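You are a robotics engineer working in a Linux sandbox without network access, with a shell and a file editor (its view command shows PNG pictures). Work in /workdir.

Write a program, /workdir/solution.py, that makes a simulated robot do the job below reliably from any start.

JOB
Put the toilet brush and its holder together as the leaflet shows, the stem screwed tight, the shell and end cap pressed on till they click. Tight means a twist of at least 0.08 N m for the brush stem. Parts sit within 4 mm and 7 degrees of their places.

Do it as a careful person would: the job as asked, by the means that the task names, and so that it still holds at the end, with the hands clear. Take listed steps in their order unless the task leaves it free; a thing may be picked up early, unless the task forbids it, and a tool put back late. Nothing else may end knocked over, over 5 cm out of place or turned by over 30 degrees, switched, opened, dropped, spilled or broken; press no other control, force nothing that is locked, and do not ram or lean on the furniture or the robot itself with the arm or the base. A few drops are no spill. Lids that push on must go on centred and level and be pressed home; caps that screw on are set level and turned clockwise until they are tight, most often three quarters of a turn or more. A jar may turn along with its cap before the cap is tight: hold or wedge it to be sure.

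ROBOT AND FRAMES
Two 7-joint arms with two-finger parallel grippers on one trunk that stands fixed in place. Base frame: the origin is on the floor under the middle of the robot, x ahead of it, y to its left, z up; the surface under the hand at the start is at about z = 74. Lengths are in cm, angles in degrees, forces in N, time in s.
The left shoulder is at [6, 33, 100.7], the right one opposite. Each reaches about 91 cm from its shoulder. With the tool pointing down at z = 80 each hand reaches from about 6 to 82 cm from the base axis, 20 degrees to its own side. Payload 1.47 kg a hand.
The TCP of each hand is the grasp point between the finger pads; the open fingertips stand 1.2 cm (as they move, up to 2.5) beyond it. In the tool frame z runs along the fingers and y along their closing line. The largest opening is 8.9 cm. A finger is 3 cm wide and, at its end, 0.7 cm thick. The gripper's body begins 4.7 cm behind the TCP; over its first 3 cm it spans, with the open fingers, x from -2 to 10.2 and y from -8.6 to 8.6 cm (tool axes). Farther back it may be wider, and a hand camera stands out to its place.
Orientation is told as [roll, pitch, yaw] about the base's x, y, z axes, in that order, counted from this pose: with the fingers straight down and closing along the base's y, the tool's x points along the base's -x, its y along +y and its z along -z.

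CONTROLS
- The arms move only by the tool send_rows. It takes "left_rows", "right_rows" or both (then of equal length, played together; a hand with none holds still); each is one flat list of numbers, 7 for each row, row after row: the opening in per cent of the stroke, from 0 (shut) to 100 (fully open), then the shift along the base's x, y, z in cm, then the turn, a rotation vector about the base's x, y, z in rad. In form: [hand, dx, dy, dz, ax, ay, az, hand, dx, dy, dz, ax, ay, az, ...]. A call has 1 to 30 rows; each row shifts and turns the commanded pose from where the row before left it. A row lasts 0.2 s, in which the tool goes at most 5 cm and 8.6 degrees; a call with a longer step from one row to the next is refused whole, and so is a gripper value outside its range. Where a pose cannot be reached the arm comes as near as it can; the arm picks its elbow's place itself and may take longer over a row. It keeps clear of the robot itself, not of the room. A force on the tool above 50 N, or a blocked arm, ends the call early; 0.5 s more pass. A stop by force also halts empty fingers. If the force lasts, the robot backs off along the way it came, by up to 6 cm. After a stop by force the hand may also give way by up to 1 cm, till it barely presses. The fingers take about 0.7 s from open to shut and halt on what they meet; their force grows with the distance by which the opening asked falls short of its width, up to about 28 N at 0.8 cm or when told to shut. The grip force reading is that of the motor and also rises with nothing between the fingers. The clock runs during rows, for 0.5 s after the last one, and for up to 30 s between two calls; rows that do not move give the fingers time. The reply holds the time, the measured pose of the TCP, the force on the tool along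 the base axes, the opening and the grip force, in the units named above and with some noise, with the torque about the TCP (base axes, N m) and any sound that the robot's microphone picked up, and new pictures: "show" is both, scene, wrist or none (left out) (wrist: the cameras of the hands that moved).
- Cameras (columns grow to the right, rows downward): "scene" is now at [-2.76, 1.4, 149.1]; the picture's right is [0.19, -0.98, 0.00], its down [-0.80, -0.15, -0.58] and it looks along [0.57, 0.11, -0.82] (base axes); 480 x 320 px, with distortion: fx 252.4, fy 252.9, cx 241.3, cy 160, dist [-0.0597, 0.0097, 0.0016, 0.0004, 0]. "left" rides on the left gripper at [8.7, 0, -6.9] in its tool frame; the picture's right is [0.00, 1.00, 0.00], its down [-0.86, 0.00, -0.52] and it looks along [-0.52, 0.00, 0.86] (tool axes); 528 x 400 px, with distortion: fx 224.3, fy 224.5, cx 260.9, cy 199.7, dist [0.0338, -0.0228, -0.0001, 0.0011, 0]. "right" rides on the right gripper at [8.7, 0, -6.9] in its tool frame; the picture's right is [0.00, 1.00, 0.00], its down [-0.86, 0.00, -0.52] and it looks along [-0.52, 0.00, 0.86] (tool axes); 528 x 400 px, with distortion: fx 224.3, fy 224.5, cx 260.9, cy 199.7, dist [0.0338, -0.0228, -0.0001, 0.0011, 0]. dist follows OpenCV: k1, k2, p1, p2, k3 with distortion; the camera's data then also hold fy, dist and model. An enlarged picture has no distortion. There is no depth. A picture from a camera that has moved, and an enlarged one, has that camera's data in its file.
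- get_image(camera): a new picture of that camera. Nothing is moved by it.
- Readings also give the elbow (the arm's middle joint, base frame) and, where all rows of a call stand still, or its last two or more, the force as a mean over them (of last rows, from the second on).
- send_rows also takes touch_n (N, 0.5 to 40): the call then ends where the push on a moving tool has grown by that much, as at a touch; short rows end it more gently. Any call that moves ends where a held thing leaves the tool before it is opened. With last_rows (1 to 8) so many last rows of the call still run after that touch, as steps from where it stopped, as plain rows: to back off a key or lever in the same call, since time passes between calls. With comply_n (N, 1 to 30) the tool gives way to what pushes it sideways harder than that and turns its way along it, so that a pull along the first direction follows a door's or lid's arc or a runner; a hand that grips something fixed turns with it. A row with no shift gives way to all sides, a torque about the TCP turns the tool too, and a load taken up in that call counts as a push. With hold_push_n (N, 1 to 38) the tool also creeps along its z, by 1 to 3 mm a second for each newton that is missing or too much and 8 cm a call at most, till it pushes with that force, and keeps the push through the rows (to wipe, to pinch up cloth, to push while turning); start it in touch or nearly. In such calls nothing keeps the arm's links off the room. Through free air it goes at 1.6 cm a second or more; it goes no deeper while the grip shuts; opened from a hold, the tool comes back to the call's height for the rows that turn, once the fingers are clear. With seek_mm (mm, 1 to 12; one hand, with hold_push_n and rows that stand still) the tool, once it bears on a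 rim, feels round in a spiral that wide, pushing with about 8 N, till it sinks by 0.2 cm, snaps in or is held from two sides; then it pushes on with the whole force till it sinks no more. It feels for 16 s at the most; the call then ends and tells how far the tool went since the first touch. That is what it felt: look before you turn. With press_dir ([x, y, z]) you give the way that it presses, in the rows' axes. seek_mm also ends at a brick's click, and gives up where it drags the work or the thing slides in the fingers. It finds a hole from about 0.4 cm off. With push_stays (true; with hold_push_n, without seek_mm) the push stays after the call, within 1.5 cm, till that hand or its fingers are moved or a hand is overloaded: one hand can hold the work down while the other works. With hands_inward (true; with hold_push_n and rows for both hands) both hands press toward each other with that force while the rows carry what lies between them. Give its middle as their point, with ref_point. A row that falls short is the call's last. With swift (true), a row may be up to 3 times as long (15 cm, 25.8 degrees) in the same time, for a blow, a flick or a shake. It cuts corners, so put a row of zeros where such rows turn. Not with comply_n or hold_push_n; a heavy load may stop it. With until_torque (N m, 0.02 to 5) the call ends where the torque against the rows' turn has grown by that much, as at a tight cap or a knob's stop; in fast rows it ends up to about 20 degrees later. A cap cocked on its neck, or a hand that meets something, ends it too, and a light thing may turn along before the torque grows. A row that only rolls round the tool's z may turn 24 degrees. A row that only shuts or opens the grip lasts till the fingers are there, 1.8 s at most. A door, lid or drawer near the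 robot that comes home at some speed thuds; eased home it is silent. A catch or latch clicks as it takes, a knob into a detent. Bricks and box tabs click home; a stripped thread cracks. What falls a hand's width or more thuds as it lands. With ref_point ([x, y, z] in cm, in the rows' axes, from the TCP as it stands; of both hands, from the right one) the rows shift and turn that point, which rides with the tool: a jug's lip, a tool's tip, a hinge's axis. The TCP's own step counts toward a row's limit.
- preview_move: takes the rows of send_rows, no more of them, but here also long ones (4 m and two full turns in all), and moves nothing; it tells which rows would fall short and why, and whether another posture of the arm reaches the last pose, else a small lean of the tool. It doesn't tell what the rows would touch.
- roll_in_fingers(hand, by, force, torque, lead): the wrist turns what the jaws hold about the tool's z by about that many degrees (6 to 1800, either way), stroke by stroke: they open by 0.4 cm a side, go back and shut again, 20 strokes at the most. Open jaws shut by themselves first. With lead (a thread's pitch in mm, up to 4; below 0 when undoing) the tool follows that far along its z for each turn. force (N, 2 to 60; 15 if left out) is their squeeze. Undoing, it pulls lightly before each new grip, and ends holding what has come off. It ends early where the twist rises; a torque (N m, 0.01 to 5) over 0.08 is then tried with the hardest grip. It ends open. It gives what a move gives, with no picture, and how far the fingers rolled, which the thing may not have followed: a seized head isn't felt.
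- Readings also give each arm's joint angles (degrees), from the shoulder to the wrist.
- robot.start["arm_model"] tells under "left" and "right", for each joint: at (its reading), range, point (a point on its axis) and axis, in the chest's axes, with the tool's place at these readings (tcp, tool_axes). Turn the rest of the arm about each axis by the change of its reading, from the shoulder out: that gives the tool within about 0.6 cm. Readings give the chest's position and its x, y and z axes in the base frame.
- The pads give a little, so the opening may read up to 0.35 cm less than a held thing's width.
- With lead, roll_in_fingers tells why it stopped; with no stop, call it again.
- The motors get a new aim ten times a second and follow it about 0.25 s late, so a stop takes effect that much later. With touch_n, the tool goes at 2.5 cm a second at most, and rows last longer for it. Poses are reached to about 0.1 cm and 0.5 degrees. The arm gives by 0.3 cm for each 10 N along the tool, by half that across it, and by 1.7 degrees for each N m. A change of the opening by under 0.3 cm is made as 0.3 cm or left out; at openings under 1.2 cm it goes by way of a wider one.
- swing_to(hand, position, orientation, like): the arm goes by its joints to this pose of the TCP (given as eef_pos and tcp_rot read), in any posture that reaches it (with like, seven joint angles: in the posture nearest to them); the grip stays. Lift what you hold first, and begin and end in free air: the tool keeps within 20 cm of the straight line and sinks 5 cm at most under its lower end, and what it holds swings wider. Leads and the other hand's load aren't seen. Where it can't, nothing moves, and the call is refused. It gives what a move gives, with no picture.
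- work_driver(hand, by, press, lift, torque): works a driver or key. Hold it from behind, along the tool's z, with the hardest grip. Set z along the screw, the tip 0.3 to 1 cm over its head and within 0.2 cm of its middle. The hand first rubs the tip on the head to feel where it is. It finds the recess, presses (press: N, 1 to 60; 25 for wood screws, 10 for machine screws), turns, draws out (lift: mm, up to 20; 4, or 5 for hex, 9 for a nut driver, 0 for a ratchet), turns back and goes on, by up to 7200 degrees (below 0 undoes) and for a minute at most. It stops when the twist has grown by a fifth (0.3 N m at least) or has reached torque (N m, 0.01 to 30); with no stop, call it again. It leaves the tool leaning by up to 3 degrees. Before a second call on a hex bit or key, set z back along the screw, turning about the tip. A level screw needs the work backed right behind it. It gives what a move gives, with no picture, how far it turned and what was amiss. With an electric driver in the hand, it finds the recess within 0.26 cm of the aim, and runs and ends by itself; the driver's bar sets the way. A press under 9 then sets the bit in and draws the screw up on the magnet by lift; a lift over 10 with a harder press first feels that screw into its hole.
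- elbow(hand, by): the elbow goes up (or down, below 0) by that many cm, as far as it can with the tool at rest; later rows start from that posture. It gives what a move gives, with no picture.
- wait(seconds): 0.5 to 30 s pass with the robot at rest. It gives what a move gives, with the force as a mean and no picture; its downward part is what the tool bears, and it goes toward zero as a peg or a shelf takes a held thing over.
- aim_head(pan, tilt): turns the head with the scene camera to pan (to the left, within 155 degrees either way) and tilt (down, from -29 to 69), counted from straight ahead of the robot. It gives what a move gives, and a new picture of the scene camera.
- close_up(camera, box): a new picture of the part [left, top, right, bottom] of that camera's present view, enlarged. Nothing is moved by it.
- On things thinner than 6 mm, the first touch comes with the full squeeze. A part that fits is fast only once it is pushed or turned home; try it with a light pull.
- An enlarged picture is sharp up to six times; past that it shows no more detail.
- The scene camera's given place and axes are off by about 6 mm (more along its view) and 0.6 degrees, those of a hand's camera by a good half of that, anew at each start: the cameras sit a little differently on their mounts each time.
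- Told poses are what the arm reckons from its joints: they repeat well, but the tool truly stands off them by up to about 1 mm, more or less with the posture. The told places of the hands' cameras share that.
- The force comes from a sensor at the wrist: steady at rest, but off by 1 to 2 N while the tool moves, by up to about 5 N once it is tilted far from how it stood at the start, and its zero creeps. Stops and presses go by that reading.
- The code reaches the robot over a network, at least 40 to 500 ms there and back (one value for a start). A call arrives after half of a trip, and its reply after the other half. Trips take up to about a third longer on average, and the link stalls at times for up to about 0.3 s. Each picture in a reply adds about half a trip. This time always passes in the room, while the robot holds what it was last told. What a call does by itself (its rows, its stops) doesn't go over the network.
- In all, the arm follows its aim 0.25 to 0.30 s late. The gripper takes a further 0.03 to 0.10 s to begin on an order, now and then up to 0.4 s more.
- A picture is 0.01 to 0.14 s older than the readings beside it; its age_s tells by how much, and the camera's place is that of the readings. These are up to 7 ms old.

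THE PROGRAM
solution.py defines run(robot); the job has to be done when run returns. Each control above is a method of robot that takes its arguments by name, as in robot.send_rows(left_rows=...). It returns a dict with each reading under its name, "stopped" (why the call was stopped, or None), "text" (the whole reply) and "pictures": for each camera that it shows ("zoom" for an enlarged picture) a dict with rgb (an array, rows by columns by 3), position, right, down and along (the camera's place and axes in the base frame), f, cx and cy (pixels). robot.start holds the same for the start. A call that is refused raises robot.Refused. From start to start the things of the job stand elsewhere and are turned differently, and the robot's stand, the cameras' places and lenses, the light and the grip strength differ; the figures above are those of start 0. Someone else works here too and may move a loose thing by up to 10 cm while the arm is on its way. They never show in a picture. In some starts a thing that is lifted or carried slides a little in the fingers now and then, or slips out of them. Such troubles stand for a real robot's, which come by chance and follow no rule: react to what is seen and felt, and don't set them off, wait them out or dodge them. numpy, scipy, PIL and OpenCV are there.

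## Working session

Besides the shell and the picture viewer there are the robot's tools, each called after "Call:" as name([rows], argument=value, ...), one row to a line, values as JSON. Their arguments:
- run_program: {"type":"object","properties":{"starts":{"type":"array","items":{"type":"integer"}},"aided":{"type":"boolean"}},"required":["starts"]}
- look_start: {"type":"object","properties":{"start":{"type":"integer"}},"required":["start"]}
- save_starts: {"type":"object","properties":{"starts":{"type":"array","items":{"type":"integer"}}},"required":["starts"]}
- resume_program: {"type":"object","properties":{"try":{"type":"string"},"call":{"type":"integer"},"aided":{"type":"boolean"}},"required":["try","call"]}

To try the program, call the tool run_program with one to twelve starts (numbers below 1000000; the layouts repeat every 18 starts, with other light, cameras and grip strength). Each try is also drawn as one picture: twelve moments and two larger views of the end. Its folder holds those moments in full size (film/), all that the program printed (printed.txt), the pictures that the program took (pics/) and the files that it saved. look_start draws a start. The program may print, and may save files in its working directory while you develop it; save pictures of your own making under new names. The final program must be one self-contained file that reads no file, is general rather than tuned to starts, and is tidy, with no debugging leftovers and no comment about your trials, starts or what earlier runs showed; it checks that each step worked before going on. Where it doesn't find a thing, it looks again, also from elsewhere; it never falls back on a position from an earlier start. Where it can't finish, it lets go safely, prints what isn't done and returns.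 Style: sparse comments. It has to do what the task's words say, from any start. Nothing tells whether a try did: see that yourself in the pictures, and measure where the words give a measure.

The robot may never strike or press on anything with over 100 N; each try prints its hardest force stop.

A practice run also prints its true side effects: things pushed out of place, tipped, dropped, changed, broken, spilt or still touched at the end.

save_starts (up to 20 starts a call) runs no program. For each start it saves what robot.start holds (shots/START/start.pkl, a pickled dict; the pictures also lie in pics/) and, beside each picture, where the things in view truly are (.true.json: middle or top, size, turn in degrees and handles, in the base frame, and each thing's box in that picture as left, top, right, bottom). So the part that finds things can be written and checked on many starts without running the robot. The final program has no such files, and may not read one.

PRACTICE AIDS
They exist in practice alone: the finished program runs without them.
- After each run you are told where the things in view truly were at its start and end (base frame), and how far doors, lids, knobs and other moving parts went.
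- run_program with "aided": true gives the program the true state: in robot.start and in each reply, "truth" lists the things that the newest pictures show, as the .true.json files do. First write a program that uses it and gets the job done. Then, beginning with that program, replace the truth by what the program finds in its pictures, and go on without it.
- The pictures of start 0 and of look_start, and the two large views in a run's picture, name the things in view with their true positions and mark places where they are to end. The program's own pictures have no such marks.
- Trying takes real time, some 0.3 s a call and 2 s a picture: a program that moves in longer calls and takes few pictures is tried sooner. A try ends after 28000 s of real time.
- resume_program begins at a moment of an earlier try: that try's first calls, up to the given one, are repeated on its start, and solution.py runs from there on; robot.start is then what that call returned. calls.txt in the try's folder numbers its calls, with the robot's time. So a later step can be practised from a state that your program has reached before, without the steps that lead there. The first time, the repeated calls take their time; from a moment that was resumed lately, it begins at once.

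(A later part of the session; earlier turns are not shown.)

```bash
cd /workdir && cat src/e_view.py src/f_find.py src/g_scene.py
```

```text
# ---------------------------------------------------------------- vision

def told_pose(picture):
    return frame(picture['right'], picture['down'], picture['along'], picture['position'])


class Camera:
    """A camera with its told mount, on a hand or on the base, and the error found in that."""

    def __init__(self, name, picture, arm=None):
        self.name, self.arm = name, arm
        self.mount = inv(arm.tool) @ told_pose(picture) if arm else told_pose(picture)
        self.size = np.array(picture['rgb'].shape[1::-1])
        self.f, self.centre = picture['f'], np.array([picture['cx'], picture['cy']])
        self.error = np.eye(4)
        self.table_tint = np.zeros(3)


def sample(image, pixels):
    """The image's values at an array of pixels; zero outside of it."""
    count = pixels.size // 2
    grid = np.resize(np.float32(pixels), (count // 256 + 1, 256, 2))
    values = cv2.remap(image, grid, None, cv2.INTER_LINEAR).reshape(-1, 3)
    return values[:count].reshape(*pixels.shape[:-1], 3)


class Sight:
    """What a camera has before it at one moment, with the arms that stand in its way."""

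    def __init__(self, camera, figures):
        self.camera, self.figures = camera, figures
        self.pose = (camera.arm.tool @ camera.mount if camera.arm else camera.mount) @ camera.error
        self.f, self.centre = camera.f, camera.centre

    @property
    def eye(self):
        return self.pose[:3, 3]

    def project(self, points):
        local = (points - self.eye) @ self.pose[:3, :3]
        return local[..., :2] / np.maximum(local[..., 2:], 0.01) * self.f + self.centre

    def scale(self, point):
        """Pixels to the cm."""
        return self.f / max((point - self.eye) @ self.pose[:3, 2], 5)

    def shows(self, points):
        pixels = self.project(points)
        shown = ((pixels > 3) & (pixels < self.camera.size - 4)).all(1)
        for figure in self.figures:
            shown[shown] = ~figure.hides(self.eye, points[shown])
        return shown

    def shows_of(self, thing, others, points):
        """Which of a thing's points are in sight past the others."""
        shown = self.shows(points)
        for other in others:
            if other is not thing and other.may_hide(self.eye, thing):
                back = inv(other.pose)
                shown[shown] = ~other.shape.hides(apply(back, self.eye), apply(back, points[shown]))
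        return shown


class View(Sight):
    """A picture, freed of its distortion."""

    def __init__(self, camera, picture, figures):
        super().__init__(camera, figures)
        self.told = told_pose(picture)
        self.pose = self.told @ camera.error
        self.f, self.centre = picture['f'], np.array([picture['cx'], picture['cy']])
        self.rgb = np.ascontiguousarray(picture['rgb'])
        if 'dist' in picture:
            lens, plain = (np.array([[self.f, 0, self.centre[0]], [0, fy, self.centre[1]], [0, 0, 1]])
                           for fy in (picture['fy'], self.f))
            self.rgb = cv2.undistort(self.rgb, lens, np.array(picture['dist'], float), None, plain)
        smooth = cv2.GaussianBlur(np.float32(self.rgb), (0, 0), 0.7)
        self.tint = cv2.transform(np.log(smooth + 6), np.array([[1 / 3] * 3, [-1, 1, 0], [0, -1, 1]]))
        light = cv2.GaussianBlur(smooth.mean(2), (0, 0), 4)[..., None] + 30
        self.slopes = [cv2.Scharr(smooth, -1, *order) / 32 / light for order in ((1, 0), (0, 1))]
        self.faint = 0.01 + 2.5 * float(np.median(norm(self.slopes[0][::4, ::4], axis=2)))

    def is_blank(self, points):
        """Which points fall where the picture has no edge nearby."""
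        power = cv2.dilate(np.hypot(*self.slopes), np.ones((5, 5)))
        return self.shows(points) & (norm(sample(power, self.project(points)), axis=1) < 1.5 * self.faint)

    def normals(self, points, tangents):
        return unit(self.project(points + 0.01 * tangents) - self.project(points)) @ [[0, 1], [-1, 0]]

    def likeness(self, tint, points):
        """How well the picture's colour at the points agrees with a tint."""
        off = (sample(self.tint, self.project(points)) - self.camera.table_tint - tint[0]) / tint[1]
        return np.exp(-0.5 * (off ** 2).sum(-1))

    def edge_field(self, blur):
        """The direction of the edges round each pixel, as a vector at twice their angle."""
        dx, dy = self.slopes
        xx, xy, yy = (dx * dx).sum(2), (dx * dy).sum(2), (dy * dy).sum(2)
        power = cv2.dilate(xx + yy, np.ones((3, 3))) + self.faint ** 2
        return blur * cv2.GaussianBlur(np.dstack([xx - yy, 2 * xy]) / power[..., None], (0, 0), blur)


class Match:
    """The picture's edges that lie near each point of a thing's edges, measured across them."""

    def __init__(self, view, thing, others, reach, count):
        self.view, self.thing = view, thing
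        marks, tangents = thing.shape.edges(apply(inv(thing.pose), view.eye), count)
        points = apply(thing.pose, marks)
        shown = view.shows_of(thing, others, points)
        self.marks, self.share = marks[shown], shown.mean()
        if not shown.any():
            return
        self.scale = view.scale(thing.middle)
        self.pixels = view.project(points[shown])
        self.normals = view.normals(points[shown], tangents[shown] @ thing.pose[:3, :3].T)
        half = int(max(reach * self.scale, 4))
        steps = np.arange(-half, half + 1.)
        dx, dy = (sample(slope, self.pixels[:, None] + steps[:, None] * self.normals[:, None])
                  for slope in view.slopes)
        nx, ny = self.normals.T[..., None, None]
        across, along = norm(dx * nx + dy * ny, axis=2), norm(dx * ny - dy * nx, axis=2)
        before, here, after = across[:, :-2], across[:, 1:-1], across[:, 2:]
        peak = (here > before) & (here >= after)
        self.steps = steps[1:-1] + peak * (after - before) / np.maximum(4 * here - 2 * before - 2 * after, 1e-9)
        power = peak * np.maximum(here - 1.5 * along[:, 1:-1], 0) ** 2
        self.strength = power / (power + view.faint ** 2)

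    def weigh(self, blur):
        """For each point, how well an edge bears it out, and how many pixels away that edge is."""
        points = apply(self.thing.pose, self.marks)
        gaps = self.steps - ((self.view.project(points) - self.pixels) * self.normals).sum(1, keepdims=True)
        weights = self.strength * np.exp(-0.5 * gaps ** 2 / self.variance(blur))
        return weights.max(1), (weights ** 2 * gaps).sum(1) / ((weights ** 2).sum(1) + 1e-12)

    def variance(self, blur):
        return (blur * self.scale) ** 2 + 1

    def slopes(self):
        """How the points move across their edges as the thing moves, and as the camera does."""
        points, R = apply(self.thing.pose, self.marks), self.view.pose[:3, :3]
        local = (points - self.view.eye) @ R
        slope = np.c_[self.normals, -(self.normals * local[:, :2]).sum(1) / local[:, 2]] * self.view.f / local[:, 2:]
        return (np.c_[slope @ R.T, np.cross(points - self.thing.middle, slope @ R.T)],
                -np.c_[slope, np.cross(local, slope)])


def match_all(things, views, others, reach, count):
    matches = [Match(view, thing, others, reach, count) for view in views for thing in things]
    return [match for match in matches if len(match.marks) > 5]


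def small_move(twist):
    return pose(cv2.Rodrigues(twist[3:])[0], twist[:3])


def fit(things, views, others=(), blurs=(0.4, 0.2, 0.08, 0.03), count=300, anchor=None, calibrate=False):
    """Moves the things till their edges lie on those of the views.

    Each camera but that of the anchor arm may give way a little; when calibrating, it keeps what it gave.
    """
    cameras = list({view.camera: None for view in views})
    slots = {item: np.arange(6) + 6 * i for i, item in enumerate([*things, *cameras])}
    slack = [0.5 if calibrate else 0.005 if anchor and camera.arm is anchor else 0.05 for camera in cameras]
    stiffness = np.concatenate([thing.freedom for thing in things] + [[s] * 3 + [s / 50] * 3 for s in slack]) ** -2.
    origins = [(thing.pose, thing.middle) for thing in things]
    state = np.zeros(len(stiffness))
    for view in views:
        view.pose = view.told @ view.camera.error
    for blur in blurs:
        matches = match_all(things, views, others, 3 * blur, count)
        for _ in range(4):
            H, g = np.diag(stiffness), -stiffness * state
            for match in matches:
                support, gaps = match.weigh(blur)
                J, slot = np.hstack(match.slopes()), np.r_[slots[match.thing], slots[match.view.camera]]
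                weighted = J.T * support / match.variance(blur) * 200 / count
                H[np.ix_(slot, slot)] += weighted @ J
                g[slot] += weighted @ gaps
            state += np.linalg.solve(H, g)
            for thing, (origin, middle) in zip(things, origins):
                thing.pose = shift(middle) @ small_move(state[slots[thing]]) @ shift(-middle) @ origin
            for view in views:
                view.pose = view.told @ view.camera.error @ small_move(state[slots[view.camera]])
    if calibrate:
        for camera in cameras:
            camera.error = camera.error @ small_move(state[slots[camera]])


def evidence(thing, views, others):
    """How well the views bear out the thing's pose: about 1 where it is right."""
    total, weight = 0, 0.1
    for match in match_all([thing], views, others, 0.1, 200):
        inside = apply(thing.pose, thing.shape.skin[:150])
        inside = inside[match.view.shows_of(thing, others, inside)]
        colour = match.view.likeness(thing.tint, inside).mean() if len(inside) else 0
        total += match.share * match.weigh(0.03)[0].mean() * min(1, 0.4 + 1.5 * colour)
        weight += match.share
    return total / weight / thing.clarity


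def guesses(thing, rest, views, spots):
    """Poses of a thing resting in the given way on one of the spots, the likeliest first."""
    shape, step = thing.shape, thing.shape.step
    spots = spots - apply(rest, shape.skin - shape.middle)[:, 2].min() * Z
    shown = np.array([view.shows(spots) for view in views])
    probes = spots[:, None] + 0.7 * apply(rest, shape.skin[:10] - shape.middle)
    colour = (shown * [view.likeness(thing.tint, probes).mean(1) for view in views]).sum(0) / (shown.sum(0) + 0.1)
    spots, shown, colour = spots[colour > 0.25], shown[:, colour > 0.25], colour[colour > 0.25]
    if not len(spots):
        return
    fields = [view.edge_field(0.55 * step * view.scale(spots[seen].mean(0))) if seen.any() else None
              for view, seen in zip(views, shown)]
    period = thing.period if abs(rest[2, 2]) > 0.99 else 180 if thing.reversible else 360
    yaws = np.arange(0, period + 1e-6, np.degrees(1.4 * step / shape.radius))
    turns = [turn(Z, yaw) @ rest for yaw in yaws]
    scores = np.zeros((len(turns), len(spots)))
    cells = np.floor((spots[:, :2] - spots[:, :2].min(0)) / 14) @ [100, 1]
    for cell, (view, field, seen) in itertools.product(np.unique(cells), zip(views, fields, shown)):
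        chosen = np.flatnonzero((cells == cell) & seen)
        if len(chosen):
            for score, T in zip(scores, turns):
                score[chosen] += template_score(shape, T[:3, :3], spots[chosen], view, field)
    scores *= (1 + colour) / (shown.sum(0) + 1)
    while scores.max() > 0:
        best, spot = np.unravel_index(scores.argmax(), scores.shape)
        yield shift(spots[spot]) @ turns[best] @ shift(-shape.middle)
        scores[np.ix_((yaws - yaws[best] + 25) % (period or 1) < 50, norm(spots - spots[spot], axis=1) < 2.5 * step)] = 0


def template_score(shape, R, spots, view, field):
    """How well the edges of the shape, turned by R, agree with the view's at each of some nearby spots."""
    centre = spots.mean(0)
    marks, tangents = shape.template(tuple(np.round(5 * unit(view.eye - centre) @ R)))
    marks = marks @ R.T
    nx, ny = view.normals(centre + marks, tangents @ R.T).T
    axes = view.pose[:3, :3]
    x, y, z = np.float32((spots - view.eye) @ axes).T[..., None] + np.float32(marks @ axes).T[:, None]
    z = np.float32(view.f) / z
    u, v = np.float32(view.centre)
    found = cv2.remap(field, x * z + u, y * z + v, cv2.INTER_NEAREST)
    return found.reshape(len(spots), -1) @ np.float32(np.c_[nx * nx - ny * ny, 2 * nx * ny]).ravel() / len(marks)


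def stereo_points(left, right):
    """The points that two views taken side by side show clearly."""
    base = right.eye - left.eye
    along = unit(np.cross(base, left.pose[:3, 1]))
    common = frame(unit(base), np.cross(along, unit(base)), along, left.eye)
    lens = np.array([[left.f, 0, left.centre[0]], [0, left.f, left.centre[1]], [0, 0, 1]])
    padded = lens + 64 * np.outer(X, Z)
    pair = [cv2.warpPerspective(view.rgb, padded @ common[:3, :3].T @ view.pose[:3, :3] @ inv(lens),
                                (view.camera.size + (64, 0)).tolist()) for view in (left, right)]
    matcher = cv2.StereoSGBM_create(0, 64, 5, 600, 2400, 1, uniquenessRatio=15, speckleWindowSize=150, speckleRange=1)
    disparity = matcher.compute(*pair) / 16
    texture = np.abs(cv2.Sobel(cv2.GaussianBlur(pair[0], (0, 0), 1), cv2.CV_32F, 1, 0)).max(2)
    rows, columns = np.nonzero((disparity > 9) & (disparity < 62) & (texture > 25))
    rays = np.c_[columns, rows, np.ones(len(rows))] @ inv(padded).T
    points = apply(common, rays * left.f * norm(base) / disparity[rows, columns, None])
    return points[left.shows(points) & right.shows(points)]



DOUBTFUL, LIKELY, CERTAIN = 0.52, 0.8, 0.92


class Scene:
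    """What the cameras have told of the things on the table."""

    def __init__(self, link, arms):
        self.link, self.arms = link, arms
        self.cameras = {arm: Camera(arm.side, link.readings['pictures'][arm.side], arm) for arm in arms}
        self.cameras[None] = Camera('scene', link('aim_head', pan=15, tilt=52)['pictures']['scene'])
        self.things = {kind.name: kind() for kind in
                       (Rack, Foot, Board, Cup, Guard, Leaflet, Grip, Cap, Head, Shell, Stem)}
        self.mounted = [self.things['foot']]
        self.clutter = np.zeros((0, 3))

    @property
    def found(self):
        return [thing for thing in self.things.values() if thing.pose is not None]

    @property
    def figures(self):
        return [Figure(arm) for arm in self.arms]

    def partner(self, arm):
        return self.arms[arm is self.arms[0]]

    def floor(self, points):
        """The height of the table or the board under the points."""
        heights = np.full(points.shape[:-1], TABLE)
        for board in self.found:
            if isinstance(board, Board):
                heights[board.covers(points)] = TABLE + 0.8
        return heights

    def picture(self, arm):
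        camera = self.cameras[arm]
        return View(camera, self.link('get_image', camera=camera.name)['pictures'][camera.name], self.figures)

    def look(self, points, arms=None):
        """Enlarged pictures of the points from each camera that has them in sight."""
        views, figures = [], self.figures
        for camera in map(self.cameras.get, arms or self.cameras):
            sight = Sight(camera, figures)
            pixels = sight.project(points[sight.shows(points)])
            if len(pixels) < 0.2 * len(points):
                continue
            low, high = pixels.min(0), pixels.max(0)
            span = high - low + 2.5 * sight.scale(points.mean(0))
            half = np.clip((span / camera.size).max(), 1 / 6, 0.99) * camera.size / 2
            centre = np.clip((low + high) / 2, half, camera.size - half)
            reply = self.link('close_up', camera=camera.name, box=np.r_[centre - half, centre + half].tolist())
            views.append(View(camera, reply['pictures']['zoom'], figures))
        return views

    def overview(self, arms=None):
        strips = [lattice(np.linspace(20, 76, 8), np.linspace(y - 22, y + 22, 8), (TABLE, TABLE + 8))
                  for y in (-20, 13, 46)]
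        return [view for strip in strips for view in self.look(strip, arms)]

    def take_stock(self, pairs):
        """Finds the things, the errors of the cameras and the clutter from pairs of views taken side by side."""
        views = [first for first, _ in pairs] + self.overview([None])
        every = views + [second for _, second in pairs]
        table = lattice(np.arange(30, 60), np.arange(0, 30), [TABLE])
        for camera in self.cameras.values():
            tints = [sample(view.tint, view.project(table))[view.shows(table)]
                     for view in views if view.camera is camera]
            camera.table_tint = np.median(np.concatenate(tints), 0)
        things = list(self.things.values())
        for group, trusted in (things[:5], views[:len(pairs)]), (things[5:], views):
            for thing in group:
                self.search(thing, trusted)
            exact = [thing for thing in self.found if not isinstance(thing, Leaflet)]
            fit(exact, every, self.found, (1, 0.6, 0.3, 0.15, 0.05), 120, calibrate=True)
        self.map_clutter(pairs, every)

    def map_clutter(self, pairs, views):
        points = np.concatenate([stereo_points(*pair) for pair in pairs])
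        points = points[points[:, 2] > TABLE + 2]
        known = cKDTree(np.concatenate([thing.skin for thing in self.found]))
        points = points[known.query(points, distance_upper_bound=3)[0] > 2.5]
        points = points[sum(view.is_blank(points) for view in views) < 2]
        points = thinned(points[cKDTree(points).query_ball_point(points, 1.5, return_length=True) > 15], 0.8)
        columns = np.concatenate([points - drop * Z for drop in range(30)])
        self.clutter = thinned(columns[columns[:, 2] > TABLE], 1)

    def search(self, thing, views, area=((15, 88), (-45, 70))):
        """Looks for the thing all over the area, in each way that it may rest; tells whether it showed."""
        others = [other for other in self.found if other is not thing
                  and not (thing in self.mounted and other in self.mounted)]
        spots = lattice(*[np.arange(low, high, thing.shape.step) for low, high in area], [TABLE])
        for other in others:
            if isinstance(other, Leaflet) or isinstance(other, Board) and isinstance(thing, Board):
                spots = spots[~other.covers(spots)]
        rests = thing.rests if thing.freedom is LOOSE else [UPRIGHT]
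        if isinstance(thing, Part):
            spots[:, 2] = self.floor(spots) if thing.freedom is LOOSE else thing.pose[2, 3]
        best, thing.pose, thing.certainty = DOUBTFUL, thing.pose if thing in self.mounted else None, 0
        for poses in 3 * [guesses(thing, rest, views, spots) for rest in rests]:
            if best < LIKELY:
                best = self.try_poses(thing, itertools.islice(poses, 4), views, others, best)
        return best > DOUBTFUL

    @staticmethod
    def try_poses(thing, poses, views, others, best):
        """Fits the thing from each pose, keeps the result with the most evidence above best and gives that."""
        chosen = thing.pose
        for thing.pose in poses:
            fit([thing], views, others, (thing.shape.step, 0.4, 0.2, 0.1, 0.04), 100)
            score = evidence(thing, views, others)
            if score > best and not any(other.tint is thing.tint and thing.overlap(other) > 0.3 for other in others):
                best, chosen = score, thing.pose
            if best > CERTAIN:
                break
        thing.pose = chosen
        return best

    def measure(self, things, views, arm=None):
        """Fits the things, as that arm's camera has them; tells which of them the views do not bear out."""
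        before = [thing.pose for thing in things]
        fit(things, views, self.found, anchor=arm)
        missing = []
        for thing, earlier in zip(things, before):
            if evidence(thing, views, self.found) < DOUBTFUL:
                thing.pose = earlier
                missing.append(thing)
        return missing

    def inspect(self, part, arm=None):
        """Looks closely at a loose part, and at which way round it is; tells whether it is there."""
        views = self.look(part.skin[:200])
        if self.measure([part], views, arm):
            return False
        if part.reversible:
            ways = [part.pose]
            part.certainty += evidence(part, views, self.found)
            part.reverse()
            fit([part], views, self.found, anchor=arm)
            part.certainty -= evidence(part, views, self.found)
            part.pose, part.certainty = [*ways, part.pose][int(part.certainty < 0)], abs(part.certainty)
        return True

    def search_holder(self, part):
        """Tells whether a part that got lost has fallen into its place, or nearly."""
        part.pose = UPRIGHT
        seat = self.seat(part)
        places = [shift(rise * Z) @ seat for rise in (0, 1, 2, part.catch)]
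        views = self.look(sweep(np.array(places), part.shape.skin[:50]).reshape(-1, 3))
        part.pose = None
        return self.try_poses(part, places, views, self.found, 0.7) > 0.7

    def seat(self, part):
        """The part's place in the holder, turned as near to the part as its symmetry allows."""
        mate = self.things[part.mate].pose
        twist = heading(part.pose) - heading(mate)
        if part.period:
            twist = part.period * round(twist / part.period)
        return shift(apply(mate, part.level * Z)) @ turn(Z, heading(mate) + twist)

    @property
    def summit(self):
        """The mounted thing that reaches highest: the next part has to pass its top."""
        return max(self.mounted, key=lambda thing: thing.top[2])

    def entry(self, part, height):
        return pose(self.seat(part)[:3, :3], self.summit.top + height * Z)

    def rise(self, part):
        return part.pose[2, 3] - self.seat(part)[2, 3]

    def is_in_place(self, part, rise, aside=0.33):
        seat = self.seat(part)
        return norm((part.pose - seat)[:2, 3]) < aside and angle(seat, part.pose) < 6.5 and -0.3 < self.rise(part) < rise
```

```bash
cd /workdir && cat src/h_move.py src/i_plan.py src/j_job.py
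```

```text
# ---------------------------------------------------------------- planning

class Room:
    """What one arm has to keep clear of, as things stand."""

    def __init__(self, scene, arm, ignore=None, alone=False):
        self.arm, self.chain, self.floor = arm, arm.chain, scene.floor
        partner = Figure(scene.partner(arm))
        points = [scene.clutter, np.zeros((1, 3))]
        for thing in scene.found:
            if thing not in (ignore, arm.load):
                points.append(thing.skin[thing.shape.skin[:, 2] > 0.9] if isinstance(thing, Board) else thing.skin)
        if not alone:
            points.append(apply(partner.tool, box_points(partner.boxes, 1)))
        self.balls = None if alone else partner.balls
        self.points = np.concatenate(points)
        self.tree = cKDTree(self.points)

    def floor_gap(self, points):
        return (points[..., 2] - self.floor(points)).min(1)

    def link_gap(self, q):
        balls = self.chain.balls(q)
        gap = np.minimum(self.tree.query(balls, distance_upper_bound=12)[0], balls[..., 2] - TABLE) - Chain.RADII
        return gap.min(1) if self.balls is None else np.minimum(gap.min(1), ball_gap(balls, self.balls[None]))

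    def rate(self, ways, boxes):
        """For each run of tool poses, a cost that is infinite where it can't be done, and the posture to begin in."""
        ways = np.array(ways)
        costs, postures = np.zeros(len(ways)), np.zeros((len(ways), 7))
        corners = box_points(boxes, 2.5)
        bulk = boxes + (boxes[:, 0, 2] < -3)[:, None, None] * [[-0.4], [0.4]]
        for tools in ways.transpose(1, 0, 2, 3):
            costs[(self.floor_gap(sweep(tools, corners)) < 0.12) | (self.chain.stretch(tools) > 2.2)] = np.inf
            live = np.isfinite(costs)
            gap = box_distance(bulk, tools[live], self.points)
            costs[live] = np.maximum(costs[live], np.where(gap > 0.08, np.maximum(0, 1.5 - gap), np.inf))
        live = np.flatnonzero(np.isfinite(costs))
        if len(live):
            q, strain = self.chain.reach(ways[live, -1])
            for tools in ways[live].transpose(1, 0, 2, 3)[::-1]:
                q, cost = self.chain.solve(tools, q, 10)
                gap = self.link_gap(q)
                strain = np.maximum(strain, np.where((gap > 0.3) & (cost < 2.2), cost + np.maximum(0, 2 - gap), np.inf))
            costs[live], postures[live] = costs[live] + strain, q
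        return costs, postures

    def gaps(self, tools, q):
        """How far the arm, as it is now with its load, stays from everything at each of the poses."""
        boxes = hand_boxes(self.arm.opening)
        gaps = [box_distance(boxes, tools, self.points), self.floor_gap(sweep(tools, box_points(boxes, 5))),
                self.link_gap(q) + 1]
        if self.arm.load:
            load = sweep(tools @ self.arm.hold, self.arm.load.shape.skin[:150])
            gaps += [self.tree.query(load, distance_upper_bound=4)[0].min(1) - 0.4, self.floor_gap(load)]
        return np.min(gaps, 0)

    def routes(self, goal, posture):
        """Ways to the goal that rise, cross and sink, each with its last high pose and the postures along it."""
        start, chain = self.arm.tool, self.chain
        t = np.linspace(0, 1, 7)[:, None]
        postures = (1 - t) * chain.solve([start], self.arm.joints[None])[0] + t * posture
        keys = chain.forward(postures)[0]
        keys[[0, -1]] = start, goal
        line = (1 - t) * start[:3, 3] + t * goal[:3, 3]
        inward = unit((chain.points[0] - line) * [1, 1, 0])
        for bow, rise in itertools.product((0, 9, 18, -9), (0, 4, 9, 15, 22, 30)):
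            keys[:, :3, 3] = line + bow * np.sin(np.pi * t) * inward
            keys[:, 2, 3] = line[:, 2].max() + rise
            for _ in range(3):
                keys[:, :3, 3] += np.clip(chain.stretch(keys), 0, 0.3 * np.minimum(
                    distance(keys, start), distance(keys, goal)))[:, None] * inward
            path, seeds = [start], [postures[0]]
            for key, seed in zip([keys[0], *keys, keys[-1], goal], postures[[0, *range(7), 6, 6]]):
                crest = len(path)
                path += between(path[-1], key, 3)
                seeds += [seed] * (len(path) - crest)
            q, cost = chain.solve(path, np.array(seeds), 14)
            if np.isfinite(cost[3:]).all() and np.abs(np.diff(q, axis=0)).max() < 0.7:
                yield np.array(path), crest, q

    def travel(self, goal, posture):
        """Takes the arm to the goal through free air."""
        best, least = None, np.inf
        for path, crest, q in self.routes(goal, posture):
            gaps = self.gaps(path, q)
            wanted = np.minimum(*[min(gaps[end], 2) + 0.15 * distance(path, path[end]) for end in (0, -1)])
            risk = (np.maximum(0, np.minimum(wanted, 3.5) - gaps) ** 2).sum()
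            if gaps.min() > min(0.2, gaps[0] - 0.2) and risk + 0.01 * len(path) < least:
                best, least = (path, crest, q), risk + 0.01 * len(path)
                if risk < 0.05:
                    break
        if best is None:
            raise Setback('there is no free way for the arm')
        path, crest, q = best
        stopped = self.arm.follow(path[1:crest])
        if not stopped:
            self.take_posture(path[crest - 1], q[crest - 1])
            stopped = distance(self.arm.tool, path[crest - 1]) > 2 or self.arm.slide(goal)
        if stopped or distance(self.arm.tool, goal) > 0.8 or angle(self.arm.tool, goal) > 3:
            raise Setback('the arm did not get where it should')

    def take_posture(self, tool, posture):
        if np.abs(self.arm.joints - posture).max() > 0.4:
            q = np.linspace(self.arm.joints, posture, 12)
            if self.gaps(self.chain.forward(q)[0], q).min() > 1.5:
                with contextlib.suppress(Refusal):
                    self.arm.swing(tool, posture)


Choice = collections.namedtuple('Choice', 'cost arm grasp turn posture')
Meeting = collections.namedtuple('Meeting', 'place posture taking')


class Plan:
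    """Chooses the hands and grasps that bring one part to its place."""

    HOVER = 2.5

    def __init__(self, scene, part):
        self.scene, self.part = scene, part
        self.rooms = {arm: Room(scene, arm, part, alone=True) for arm in scene.arms}
        self.seating = functools.cache(self.seating)

    def choose(self, arm, grasp, way):
        """The best of the part's symmetric turns for the tool poses that way() gives, or None."""
        costs, postures = self.rooms[arm].rate([way(T) for T in self.part.turns], grasp.boxes)
        best = costs.argmin()
        return Choice(costs[best], arm, grasp, self.part.turns[best], postures[best]) if costs[best] < np.inf else None

    def picking(self, arm, grasp):
        def way(T):
            tools = self.part.pose @ T @ (grasp.approach + grasp.raising[-1:])
            return [*tools, shift(4 * Z) @ tools[-1]]

        if grasp.raising and abs(self.part.pose[2, 1]) < 0.9:
            return None
        return self.choose(arm, grasp, way)

    def seating(self, arm, grasp):
        seat, entry = self.scene.seat(self.part), self.scene.entry(self.part, self.HOVER)
        return grasp.seats and self.choose(arm, grasp, lambda T: [
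            entry @ T @ grasp.tool, seat @ T @ grasp.tool, seat @ T @ grasp.tool @ shift(-4.5 * Z)])

    def pressing(self):
        choices = [self.choose(arm, press, lambda T: self.part.pose @ T @ [press.approach[1], shift(Z) @ press.tool])
                   for arm, press in itertools.product(self.scene.arms, self.part.presses)]
        if not any(choices):
            raise Setback('no hand can press on it')
        return min(filter(None, choices), key=lambda choice: choice.cost + 0.02 * distance(choice.arm.tool, self.part.pose))

    def pick(self):
        """The best way to take the part up: if it can be, in a grasp that also seats it."""
        best, least, others = None, np.inf, []
        for grasp, arm in itertools.product(self.part.grasps, self.scene.arms):
            if grasp.cost < least and (picking := self.picking(arm, grasp)):
                others.append(picking)
                seating = self.seating(arm, grasp)
                if seating and (cost := grasp.cost + picking.cost + 0.5 * seating.cost) < least:
                    best, least = picking, cost
        if best:
            return best
        others.sort(key=lambda choice: choice.cost + choice.grasp.cost)
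        for passes, choice in itertools.product((1, 2), others[:12]):
            if self.passing(choice.arm, choice.grasp, passes):
                return choice
        raise Setback('no hand can take it where it lies')

    def passing(self, giver, held, passes):
        """The first of so many meetings of the hands, after which the part can be seated."""
        taker = self.scene.partner(giver)
        hand = apply(held.tool, box_points(held.boxes, 0.8))
        for grasp in self.part.grasps:
            if grasp.raising or grasp.seats != (passes == 1):
                continue
            gaps = box_distance(grasp.boxes, (self.part.turns[:, None] @ grasp.approach).reshape(-1, 4, 4), hand)
            gaps = gaps.reshape(len(self.part.turns), -1).min(1)
            if gaps.max() > 0.12 and (self.seating(taker, grasp) or passes > 1 and self.passing(taker, grasp, 1)):
                if meeting := self.meeting(giver, held, grasp, self.part.turns[gaps > 0.7 * min(gaps.max(), 2)]):
                    return meeting
        return None

    def meeting(self, giver, held, grasp, turns):
        """Where the hands can meet, each from its own side and as low over the table as there is room."""
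        taker = self.scene.partner(giver)
        across = unit(taker.chain.points[0] - giver.chain.points[0])
        options = []
        for T, roll in itertools.product(turns, range(0, 360, 45)):
            facing = Rotation.align_vectors([across], [(held.tool - T @ grasp.tool)[:3, 2]])[0]
            place = turn(Y, roll) @ pose(facing.as_matrix()) @ shift(-self.part.shape.middle)
            if (place @ held.tool)[:3, 2] @ (X - Z) > -0.1:
                options.append((place, T))
        places, turns = np.array(options).transpose(1, 0, 2, 3)
        for height, (x, y) in itertools.product((14, 22, 30, 40), ((44, -4), (36, -10), (52, -8), (36, 6))):
            there = shift((x, y, TABLE + height)) @ places
            giving, q = self.rooms[giver].rate(there[:, None] @ [held.tool, held.tool @ shift(-6 * Z)], held.boxes)
            taking, p = self.rooms[taker].rate((there @ turns)[:, None] @ grasp.approach, grasp.boxes)
            costs = giving + taking
            costs[ball_gap(giver.chain.balls(q), taker.chain.balls(p)) < 6] = np.inf
            costs[self.rooms[giver].tree.query(sweep(there, self.part.shape.skin[:60]))[0].min(1) < 4] = np.inf
            best = costs.argmin()
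            if costs[best] < 1.6 + height / 20:
                return Meeting(there[best], q[best], Choice(costs[best], taker, grasp, turns[best], p[best]))
        return None


# ---------------------------------------------------------------- the job

class Job:
    ORDER = 'shell', 'cup', 'head', 'guard', 'stem', 'grip', 'cap'
    ATTEMPTS = 9
    TWIST = 0.11
    # Where a hand's camera stands, the way that it faces and how far it looks down.
    OUTLOOKS = {'left': [((46, 6, 117), 90, 65), ((48, 38, 125), 180, 98), ((48, 60, 117), -90, 70)],
                'right': [((44, 14, 117), -90, 68), ((48, -10, 125), 180, 98), ((48, -34, 117), 90, 65)]}
    PARKS = {'left': ((30, 70, 116), -68, 35), 'right': ((34, -46, 114), 72, 35)}

    def __init__(self, robot):
        self.link = Link(robot)
        self.arms = [Arm(self.link, side) for side in ('left', 'right')]
        self.scene = Scene(self.link, self.arms)

    def travel(self, arm, goal, posture):
        Room(self.scene, arm).travel(goal, posture)

    def look_from(self, arm, position, azimuth, dip):
        eye = shift(position) @ turn(Z, azimuth) @ turn(Y, dip) @ frame(Y, Z, X, (0, 0, 0))
        goal = eye @ inv(self.scene.cameras[arm].mount)
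        if distance(arm.tool, goal) > 1:
            self.travel(arm, goal, arm.chain.reach([goal])[0][0])
        if not arm.load:
            arm.open()

    def park(self, *arms):
        for arm in arms or self.arms:
            self.look_from(arm, *self.PARKS[arm.side])

    def survey(self):
        """Pairs of views of the table, taken side by side from above by each free hand."""
        pairs = []
        for arm in self.arms:
            for outlook in [] if arm.load else self.OUTLOOKS[arm.side]:
                with contextlib.suppress(Setback):
                    self.look_from(arm, *outlook)
                    first = self.scene.picture(arm)
                    arm.slide(arm.tool @ shift(4.5 * Y))
                    pairs.append((first, self.scene.picture(arm)))
            self.park(arm)
        return pairs

    def locate(self, part):
        """Makes sure where a loose part is: where it was, in the holder, or anywhere on the table."""
        scene = self.scene
        self.park()
        if part.pose is not None and scene.inspect(part):
            return
        self.locate_holder()
        if scene.search_holder(part) or scene.search(part, scene.overview()) and scene.inspect(part):
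            return
        views = [first for first, _ in self.survey()] + scene.overview([None])
        if not (scene.search(part, views, ((12, 92), (-70, 85))) and scene.inspect(part)):
            raise Setback('it is nowhere to be seen')

    def locate_holder(self):
        scene = self.scene
        base = scene.mounted[:2][-1]
        before = base.pose
        if before is not None and base not in scene.measure(scene.mounted, scene.look(base.skin[:200])):
            return
        self.park()
        if not (scene.search(base, scene.overview()) or scene.search(base, [first for first, _ in self.survey()])):
            raise Setback('the holder is nowhere to be seen')
        for thing in scene.mounted:
            if thing is not base:
                thing.pose = base.pose @ inv(before) @ thing.pose

    def take(self, part, choice):
        """Brings the hand up to the part, looks once more and shuts the fingers on it."""
        arm, grasp, expected = choice.arm, choice.grasp, part.pose
        arm.open(grasp.opening)
        self.travel(arm, expected @ choice.turn @ grasp.approach[0], choice.posture)
        if not self.scene.inspect(part, arm) or distance(expected, part.pose) > 2 or angle(expected, part.pose) > 25:
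            raise Setback('it is not as it was')
        place = part.pose @ choice.turn
        arm.slide(place @ grasp.approach[0])
        try:
            if arm.feel(place @ grasp.approach[-1]) > 0.5:
                raise Setback('something is in the way of the fingers')
            if grasp.raising:
                arm.follow(place @ grasp.raising)
            arm.shut_on(part, grasp)
        except Setback:
            arm.slide(place @ grasp.approach[-1], 1)
            arm.slide(place @ grasp.approach[0])
            raise
        return arm

    def let_go(self, arm):
        arm.open(arm.grasp.width + 2)
        arm.slide(arm.tool @ shift(-5 * Z))

    def hand_over(self, giver, meeting):
        part = giver.load
        self.travel(giver, meeting.place @ giver.grasp.tool, meeting.posture)
        try:
            taker = self.take(part, meeting.taking)
        finally:
            giver.hold = inv(giver.tool) @ part.pose
        self.let_go(giver)
        self.park(giver)
        return taker

    def bring(self, arm, part):
        """Carries the part over the holder, by way of the other hand if need be; gives the arm that has it."""
        for _ in range(3):
            self.park(self.scene.partner(arm))
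            plan = Plan(self.scene, part)
            if choice := plan.seating(arm, arm.grasp):
                self.travel(arm, self.scene.entry(part, plan.HOVER) @ choice.turn @ arm.grasp.tool, choice.posture)
                return arm
            if not (meeting := plan.passing(arm, arm.grasp, 1) or plan.passing(arm, arm.grasp, 2)):
                break
            arm = self.hand_over(arm, meeting)
        raise Setback('no hand can bring it to its place')

    def look_at_joint(self, part, arm=None):
        """Measures the part and the top of the holder in the same pictures."""
        scene, summit = self.scene, self.scene.summit
        rim = summit.skin[summit.skin[:, 2] > summit.top[2] - 5]
        missing = scene.measure([part, *scene.mounted], scene.look(np.r_[part.skin[:100], rim[:100]]), arm)
        if part in missing:
            raise Setback('it does not show where it should')
        return summit not in missing

    def align(self, arm, part):
        for _ in range(4):
            if not self.look_at_joint(part, arm):
                self.locate_holder()
                raise Setback('the holder is not where it was')
            arm.hold = inv(arm.tool) @ part.pose
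            aim = self.scene.entry(part, 0.7)
            close = norm((aim - part.pose)[:2, 3]) < 0.3 and angle(aim, part.pose) < 2.5
            arm.slide(aim @ inv(arm.hold), 1)
            if close:
                return

    def insert(self, arm, part):
        scene = self.scene
        self.align(arm, part)
        above, home = arm.tool, scene.seat(part) @ inv(arm.hold)
        arm.feel(shift(-0.15 * Z) @ home, 5)
        for width in (3, 5):
            if scene.rise(part) > part.catch:
                arm.push(10, seek_mm=width)
        if not scene.is_in_place(part, part.catch, 0.8):
            arm.slide(shift(2 * Z) @ above)
            raise Setback('it did not go in')
        if scene.rise(part) > 1:
            arm.slide(shift((0.1 - scene.rise(part)) * Z) @ arm.tool, 0.4)
        if part.push:
            arm.push(part.push, 8)
            self.let_go(arm)
            part.pose = scene.seat(part)

    def press(self, part, forces):
        """Presses on the part's top with the fingertips, harder and harder till it clicks."""
        choice = Plan(self.scene, part).pressing()
        arm = choice.arm
        self.park(self.scene.partner(arm))
        arm.open(choice.grasp.width)
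        self.travel(arm, part.pose @ choice.turn @ choice.grasp.approach[1], choice.posture)
        self.look_at_joint(part, arm)
        place = shift(part.pose[:3, 3]) @ turn(Z, heading(part.pose)) @ choice.turn
        arm.slide(place @ choice.grasp.tool @ shift(-1.5 * Z))
        arm.feel(place @ choice.grasp.tool @ shift(0.3 * Z))
        for force in forces:
            arm.push(force)
            if part.clicks and 'snap' in self.link.sounds:
                break
        arm.slide(place @ choice.grasp.approach[1])

    def click(self, part):
        for _ in range(2):
            if 'snap' not in self.link.sounds:
                self.press(part, (15, 25, 32, 38, 38))
        if 'snap' not in self.link.sounds:
            if isinstance(part, Shell):
                part.reverse()
                part.certainty = 1
            raise Setback('it did not click')

    def screw(self, arm, stem):
        arm = arm or self.take(stem, Plan(self.scene, stem).pick())
        arm.slide(shift(self.scene.rise(stem) * Z) @ self.scene.seat(stem) @ arm.grasp.tool)
        arm.load = None
        tight = any('torque asked' in arm.act('roll_in_fingers', hand=arm.side, by=1440, lead=1, torque=self.TWIST)
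                    for _ in range(3))
        self.let_go(arm)
        stem.pose = self.scene.seat(stem)
        if not tight:
            raise Setback('it did not get tight')

    def attempt(self, part):
        scene = self.scene
        arm = next((arm for arm in self.arms if arm.load), None)
        if not arm:
            self.locate(part)
            if not scene.is_in_place(part, min(part.catch, 1)):
                arm = self.take(part, Plan(scene, part).pick())
                arm.slide(shift(4 * Z) @ arm.tool, 1)
        if arm:
            arm = self.bring(arm, part)
            self.insert(arm, part)
        if part.clicks:
            self.click(part)
        if isinstance(part, Stem):
            self.screw(arm, part)
        for force in (part.push + 6, 35, None):
            self.park()
            self.look_at_joint(part)
            if scene.is_in_place(part, 0.22):
                return
            if not (force and scene.is_in_place(part, max(part.catch, 1))):
                raise Setback('it does not sit in its place')
            self.press(part, (force, force))

    def mount(self, part):
        self.link.sounds = ''
        for _ in range(self.ATTEMPTS):
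            try:
                self.attempt(part)
            except Setback as setback:
                print(f'{part.name}: {setback}')
            else:
                part.freedom = MOUNTED
                self.scene.mounted.append(part)
                return
        raise Setback(f'the {part.name} could not be put in its place')

    def assemble(self):
        self.scene.take_stock(self.survey())
        self.locate_holder()
        for name in self.ORDER:
            self.mount(self.scene.things[name])


def run(robot):
    job = Job(robot)
    try:
        job.assemble()
        print('The brush and its holder are put together.')
    except Setback as setback:
        missing = job.ORDER[len(job.scene.mounted) - 1:]
        print(f'Stopped: {setback}. Not done: {", ".join(missing)}.')
```

```bash
cd /workdir && cat ed.py mk2.sh dev/log.py dev/tail2.py dev/env.py dev/off.py dev/fake.py dev/t5.py mont.py
```

```text
import sys
def sub(f, a, b, n=1):
    s = open(f).read()
    assert s.count(a) >= 1, ('missing', f, a[:60])
    assert n == 0 or s.count(a) == n, ('count', s.count(a), f, a[:60])
    open(f, 'w').write(s.replace(a, b))
def cut(f, a, b, new):
    s = open(f).read(); assert s.count(a) == 1, ('start', s.count(a), a); i = s.index(a); j = s.index(b, i + 1) if b else len(s)
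    open(f, 'w').write(s[:i] + new + s[j:])
G, A, S, C, P, V, F, W, M, L, J = ['/workdir/src/%s.py' % n for n in ('a_geo', 'b_arm', 'c_shape', 'bb_grasp', 'd_parts', 'e_view', 'f_find', 'g_scene', 'h_move', 'i_plan', 'j_job')]
cat "$@" dev/log.py dev/tail2.py > solution.py

import pickle, time
np.set_printoptions(precision=2, suppress=True, linewidth=170)
_call = Link.__call__
_LOG = []
def _logged(self, control, **kw):
    r = _call(self, control, **kw)
    pics = {k: {a: b for a, b in v.items() if a != 'rgb'} for k, v in r.get('pictures', {}).items()}
    _LOG.append((len(_LOG) + 1, control, kw, {k: v for k, v in self.readings.items() if k not in ('pictures', 'arm_model', 'text')}, pics, r.get('heard'), r.get('stopped')))
    h = kw.get('hand') or ('left' if 'left_rows' in kw else 'right' if 'right_rows' in kw else None)
    if h:
        keys = ('time_s', 'left_', 'right_', 'chest', 'head pan', 'left joints allow', 'right joints allow')
        n = len(kw.get(h + '_rows', [])) // 7
        print(f' #{len(_LOG)} t{r.get("time_s"):.0f} {control[:4]}{n or ""} {h[0].upper()}', {k: v for k, v in kw.items() if 'rows' not in k and k not in ('hand', 'like', 'position', 'orientation')} or '', r.get(h + '_eef_pos'), r.get(h + '_tcp_rot'), 'F', r.get(h + '_ft_force'), 'op', r.get(h + '_opening'),
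              ' | '.join(l for l in r['text'].split('\n') if not l.startswith(keys)))
    else:
        print(f' #{len(_LOG)} pic', control, kw.get('camera'))
    return r
Link.__call__ = _logged
_run = run
def run(robot):
    t0 = time.process_time()
    pickle.dump({k: v for k, v in robot.start.items() if k != 'pictures'}, open('start.pkl', 'wb'))
    try: _run(robot)
    except Exception:
        import traceback; print(traceback.format_exc())
    pickle.dump(_LOG, open('log.pkl', 'wb'))
    print('cpu', round(time.process_time() - t0), 'calls', len(_LOG))
    print(' ' * 2600)
import os; os.environ['OMP_NUM_THREADS'] = os.environ['OPENBLAS_NUM_THREADS'] = '1'
import glob
for f in sorted(glob.glob('/workdir/src/*.py')) + ['/workdir/dev/off.py']: exec(compile(open(f).read(), f, 'exec'))
cv2.setNumThreads(1)
SETS = sorted(glob.glob('runs/01[67]_start*'), key=lambda d: int(d.split('start')[1]) % 18)
def num(d): return int(d.split('start')[1])
def short(t): return type(t).__name__.lower()
# offline helpers
import glob, json, pickle, time, sys, os
from PIL import Image
sys.path.insert(0, '/workdir')
from lay import truth as _truth
np.set_printoptions(precision=2, suppress=True, linewidth=170)
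NAMES = dict(foot='holder foot', shell='holder shell', cup='drip cup', head='brush head', guard='splash guard', stem='brush stem', grip='handle grip', cap='end cap', rack='brush parts board', board='holder parts board')
def truth(s): return {**_truth(s % 18 + 18), **_truth(s % 18)}
class FakeRobot:
    def __init__(s, st): s.start = st
def readpic(f):
    p = json.load(open(f[:-4] + '.json')); p['rgb'] = np.array(Image.open(f).convert('RGB')); return p
def load(d, start=True, only=None):
    """dict number -> View"""
    st = pickle.load(open(d + '/start.pkl', 'rb')) if os.path.exists(d + '/start.pkl') else pickle.load(open('shots/%d/start.pkl' % (int(d.split('start')[1]) % 36), 'rb'))
    link = Link(FakeRobot(st)); arms = [Arm(link, h) for h in ('left', 'right')]
    cams = {c: Camera(c, readpic(f'{d}/pics/000_{c}.png')) for c in ('scene', 'left', 'right')}
    V = {}
    if start:
        for c in cams: V['0' + c] = View(cams[c], readpic(f'{d}/pics/000_{c}.png'), [Figure(a) for a in arms])
    files = [f for f in sorted(glob.glob(f'{d}/pics/*.png')) if '/000_' not in f]
    for e in pickle.load(open(d + '/log.pkl', 'rb')):
        link.readings.update(e[3])
        n = len(e[4]) if len(e) > 4 else 1 if e[1] in ('get_image', 'close_up', 'aim_head') else {'both': 2, 'wrist': 1, 'scene': 1}.get(e[2].get('show'), 0)
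        for _ in range(min(n, len(files))):
            f = files.pop(0); c = f[:-4].split('_')[-1]; zoom = c == 'zoom'; k = e[0] if len(e) > 4 else int(f.split('/')[-1][:3])
            if only and k not in only: continue
            c = e[2]['camera'] if zoom else c
            v = V[k] = View(cams[c], readpic(f), [Figure(a) for a in arms]); v.zoom = zoom; v.n = k
    return V, cams
def draw(view, things, others=(), s=2, crop=None, robot=False):
    im = cv2.resize(view.rgb, None, fx=s, fy=s, interpolation=cv2.INTER_CUBIC)
    im = np.uint8(255 * (im / 255.) ** .7)
    if robot:
        px = lattice(np.arange(0, view.camera.size[0], 5.), np.arange(0, view.camera.size[1], 5.))
        P = apply(view.pose, np.c_[(px - view.centre) / view.f, np.ones(len(px))] * 200)
        for u in px[~view.shows(P)]: cv2.circle(im, tuple(int(a) for a in u * s), 0, (255, 0, 255), -1)
    for t in things:
        for m in match_all([t], [view], [*[o for o in things if o is not t], *others], .1, 600):
            w, _ = m.weigh(.03)
            for u, a in zip(m.pixels, w): cv2.circle(im, tuple(int(round(v)) for v in ((u + .5) * s - .5) * 16), 14, (int(255 * (1 - a)), int(255 * a), 0), -1, cv2.LINE_AA, 4)
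    if crop is not None:
        u = (view.project(crop.middle) * s).astype(int); r = int(crop.shape.radius * view.scale(crop.middle) * s * 1.1)
        im = cv2.getRectSubPix(im, (2 * r, 2 * r), (float(np.clip(u[0], 0, im.shape[1])), float(np.clip(u[1], 0, im.shape[0]))))
    return im
def sheet(ims, cols, size, out='pics/m1.png'):
    M = Image.new('RGB', (size[0] * cols, size[1] * -(-len(ims) // cols)))
    for k, i in enumerate(ims):
        i = Image.fromarray(i); f = min(size[0] / i.width, size[1] / i.height)
        M.paste(i.resize((int(i.width * f), int(i.height * f)), Image.LANCZOS), (k % cols * size[0], k // cols * size[1]))
    M.save(out)
def true_pose(t, shape):
    T = turn(Z, t['yaw']) @ turn(X, t['tilt'] if t['tilt'] > 30 else 0)
    return shift(t['centre']) @ T @ shift(-shape.middle)
# offline scene from a survey set
class FakeLink(Link):
    def __call__(self, control, **kw):
        if control == 'aim_head': return {'pictures': {'scene': self.scene_pic}}
        if control == 'swing_to':
            self.n.append('swing'); self.put(kw['hand'], self.arms[kw['hand']].tool, np.radians(kw['like'])); return {'stopped': None}
        assert control == 'send_rows', control
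        side = 'left' if 'left_rows' in kw else 'right'; arm = self.arms[side]; T = arm.tool; q = arm.joints[None]
        rows = np.reshape(kw[side + '_rows'], (-1, 7)); self.n.append(len(rows))
        assert norm(rows[:, 1:4], axis=1).max() < 5 and np.degrees(norm(rows[:, 4:], axis=1)).max() < 8.6
        for r in rows:
            T = pose(cv2.Rodrigues(r[4:])[0] @ T[:3, :3], T[:3, 3] + r[1:4]); q = arm.chain.solve([T], q, 8)[0]
        self.put(side, T, q[0]); self.readings[side + '_opening'] = max(rows[-1, 0] * STROKE / 100, self.solid)
        return {'stopped': None}
    def put(self, side, T, q):
        self.readings.update({side + '_eef_pos': T[:3, 3], side + '_tcp_rot': Rotation.from_matrix((T @ DOWN)[:3, :3]).as_euler('xyz', degrees=True), side + '_joint angles': np.degrees(q)})
def fake_job(d):
    global Link
    st = pickle.load(open(d + '/start.pkl', 'rb')); st['pictures'] = {c: readpic(f'{d}/pics/000_{c}.png') for c in ('scene', 'left', 'right')}
    keep = Link; Link = FakeLink; FakeLink.scene_pic = st['pictures']['scene']
    job = Job(FakeRobot(st)); Link = keep
    job.link.arms = {a.side: a for a in job.arms}; job.link.n = []; job.link.solid = 0
    return job
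exec(open('dev/env.py').read()); exec(open('dev/fake.py').read())
for d in SETS[int(sys.argv[1])::2]:
    t0 = time.time(); job = fake_job(d); sc = job.scene; t1 = time.time()
    V, cams = load(d); T = truth(num(d)); W = list(V.values())
    sc.cameras = {job.arms[0]: cams['left'], job.arms[1]: cams['right'], None: cams['scene']}
    sc.overview = lambda arms=None: W[16:]
    sc.take_stock(list(zip(W[3:15:2], W[4:15:2])))
    N = dict(NAMES, leaflet='brush leaflet')
    print(num(d) % 18, f'{t1 - t0:.1f} {time.time() - t1:.0f}s', len(sc.clutter), *[f'{t.name} {norm(t.middle - T.get(N[t.name], {}).get("centre", t.middle)):.1f}/{evidence(t, W[3:15:2] + W[16:], sc.found):.2f}' if t.pose is not None else t.name + ' NONE' for t in sc.things.values()], flush=True)
    pickle.dump(({t.name: t.pose for t in sc.things.values()}, sc.clutter), open(f'dev/scene{num(d) % 18}.pkl', 'wb'))
import sys
from PIL import Image, ImageDraw
def mont(out,files,cols=2,scale=1,label=True):
    ims=[Image.open(f).convert('RGB') for f in files]
    ims=[i.resize((int(i.width*scale),int(i.height*scale)),Image.LANCZOS) for i in ims]
    w=max(i.width for i in ims);h=max(i.height for i in ims)
    rows=(len(ims)+cols-1)//cols
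    M=Image.new('RGB',(w*cols,h*rows))
    for k,i in enumerate(ims):
        if label: ImageDraw.Draw(i).text((2,2),files[k][-32:],fill=(255,255,0))
        M.paste(i,((k%cols)*w,(k//cols)*h))
    M.save(out)
if __name__=='__main__':
    mont(sys.argv[1],sys.argv[4:],int(sys.argv[2]),float(sys.argv[3]))
```

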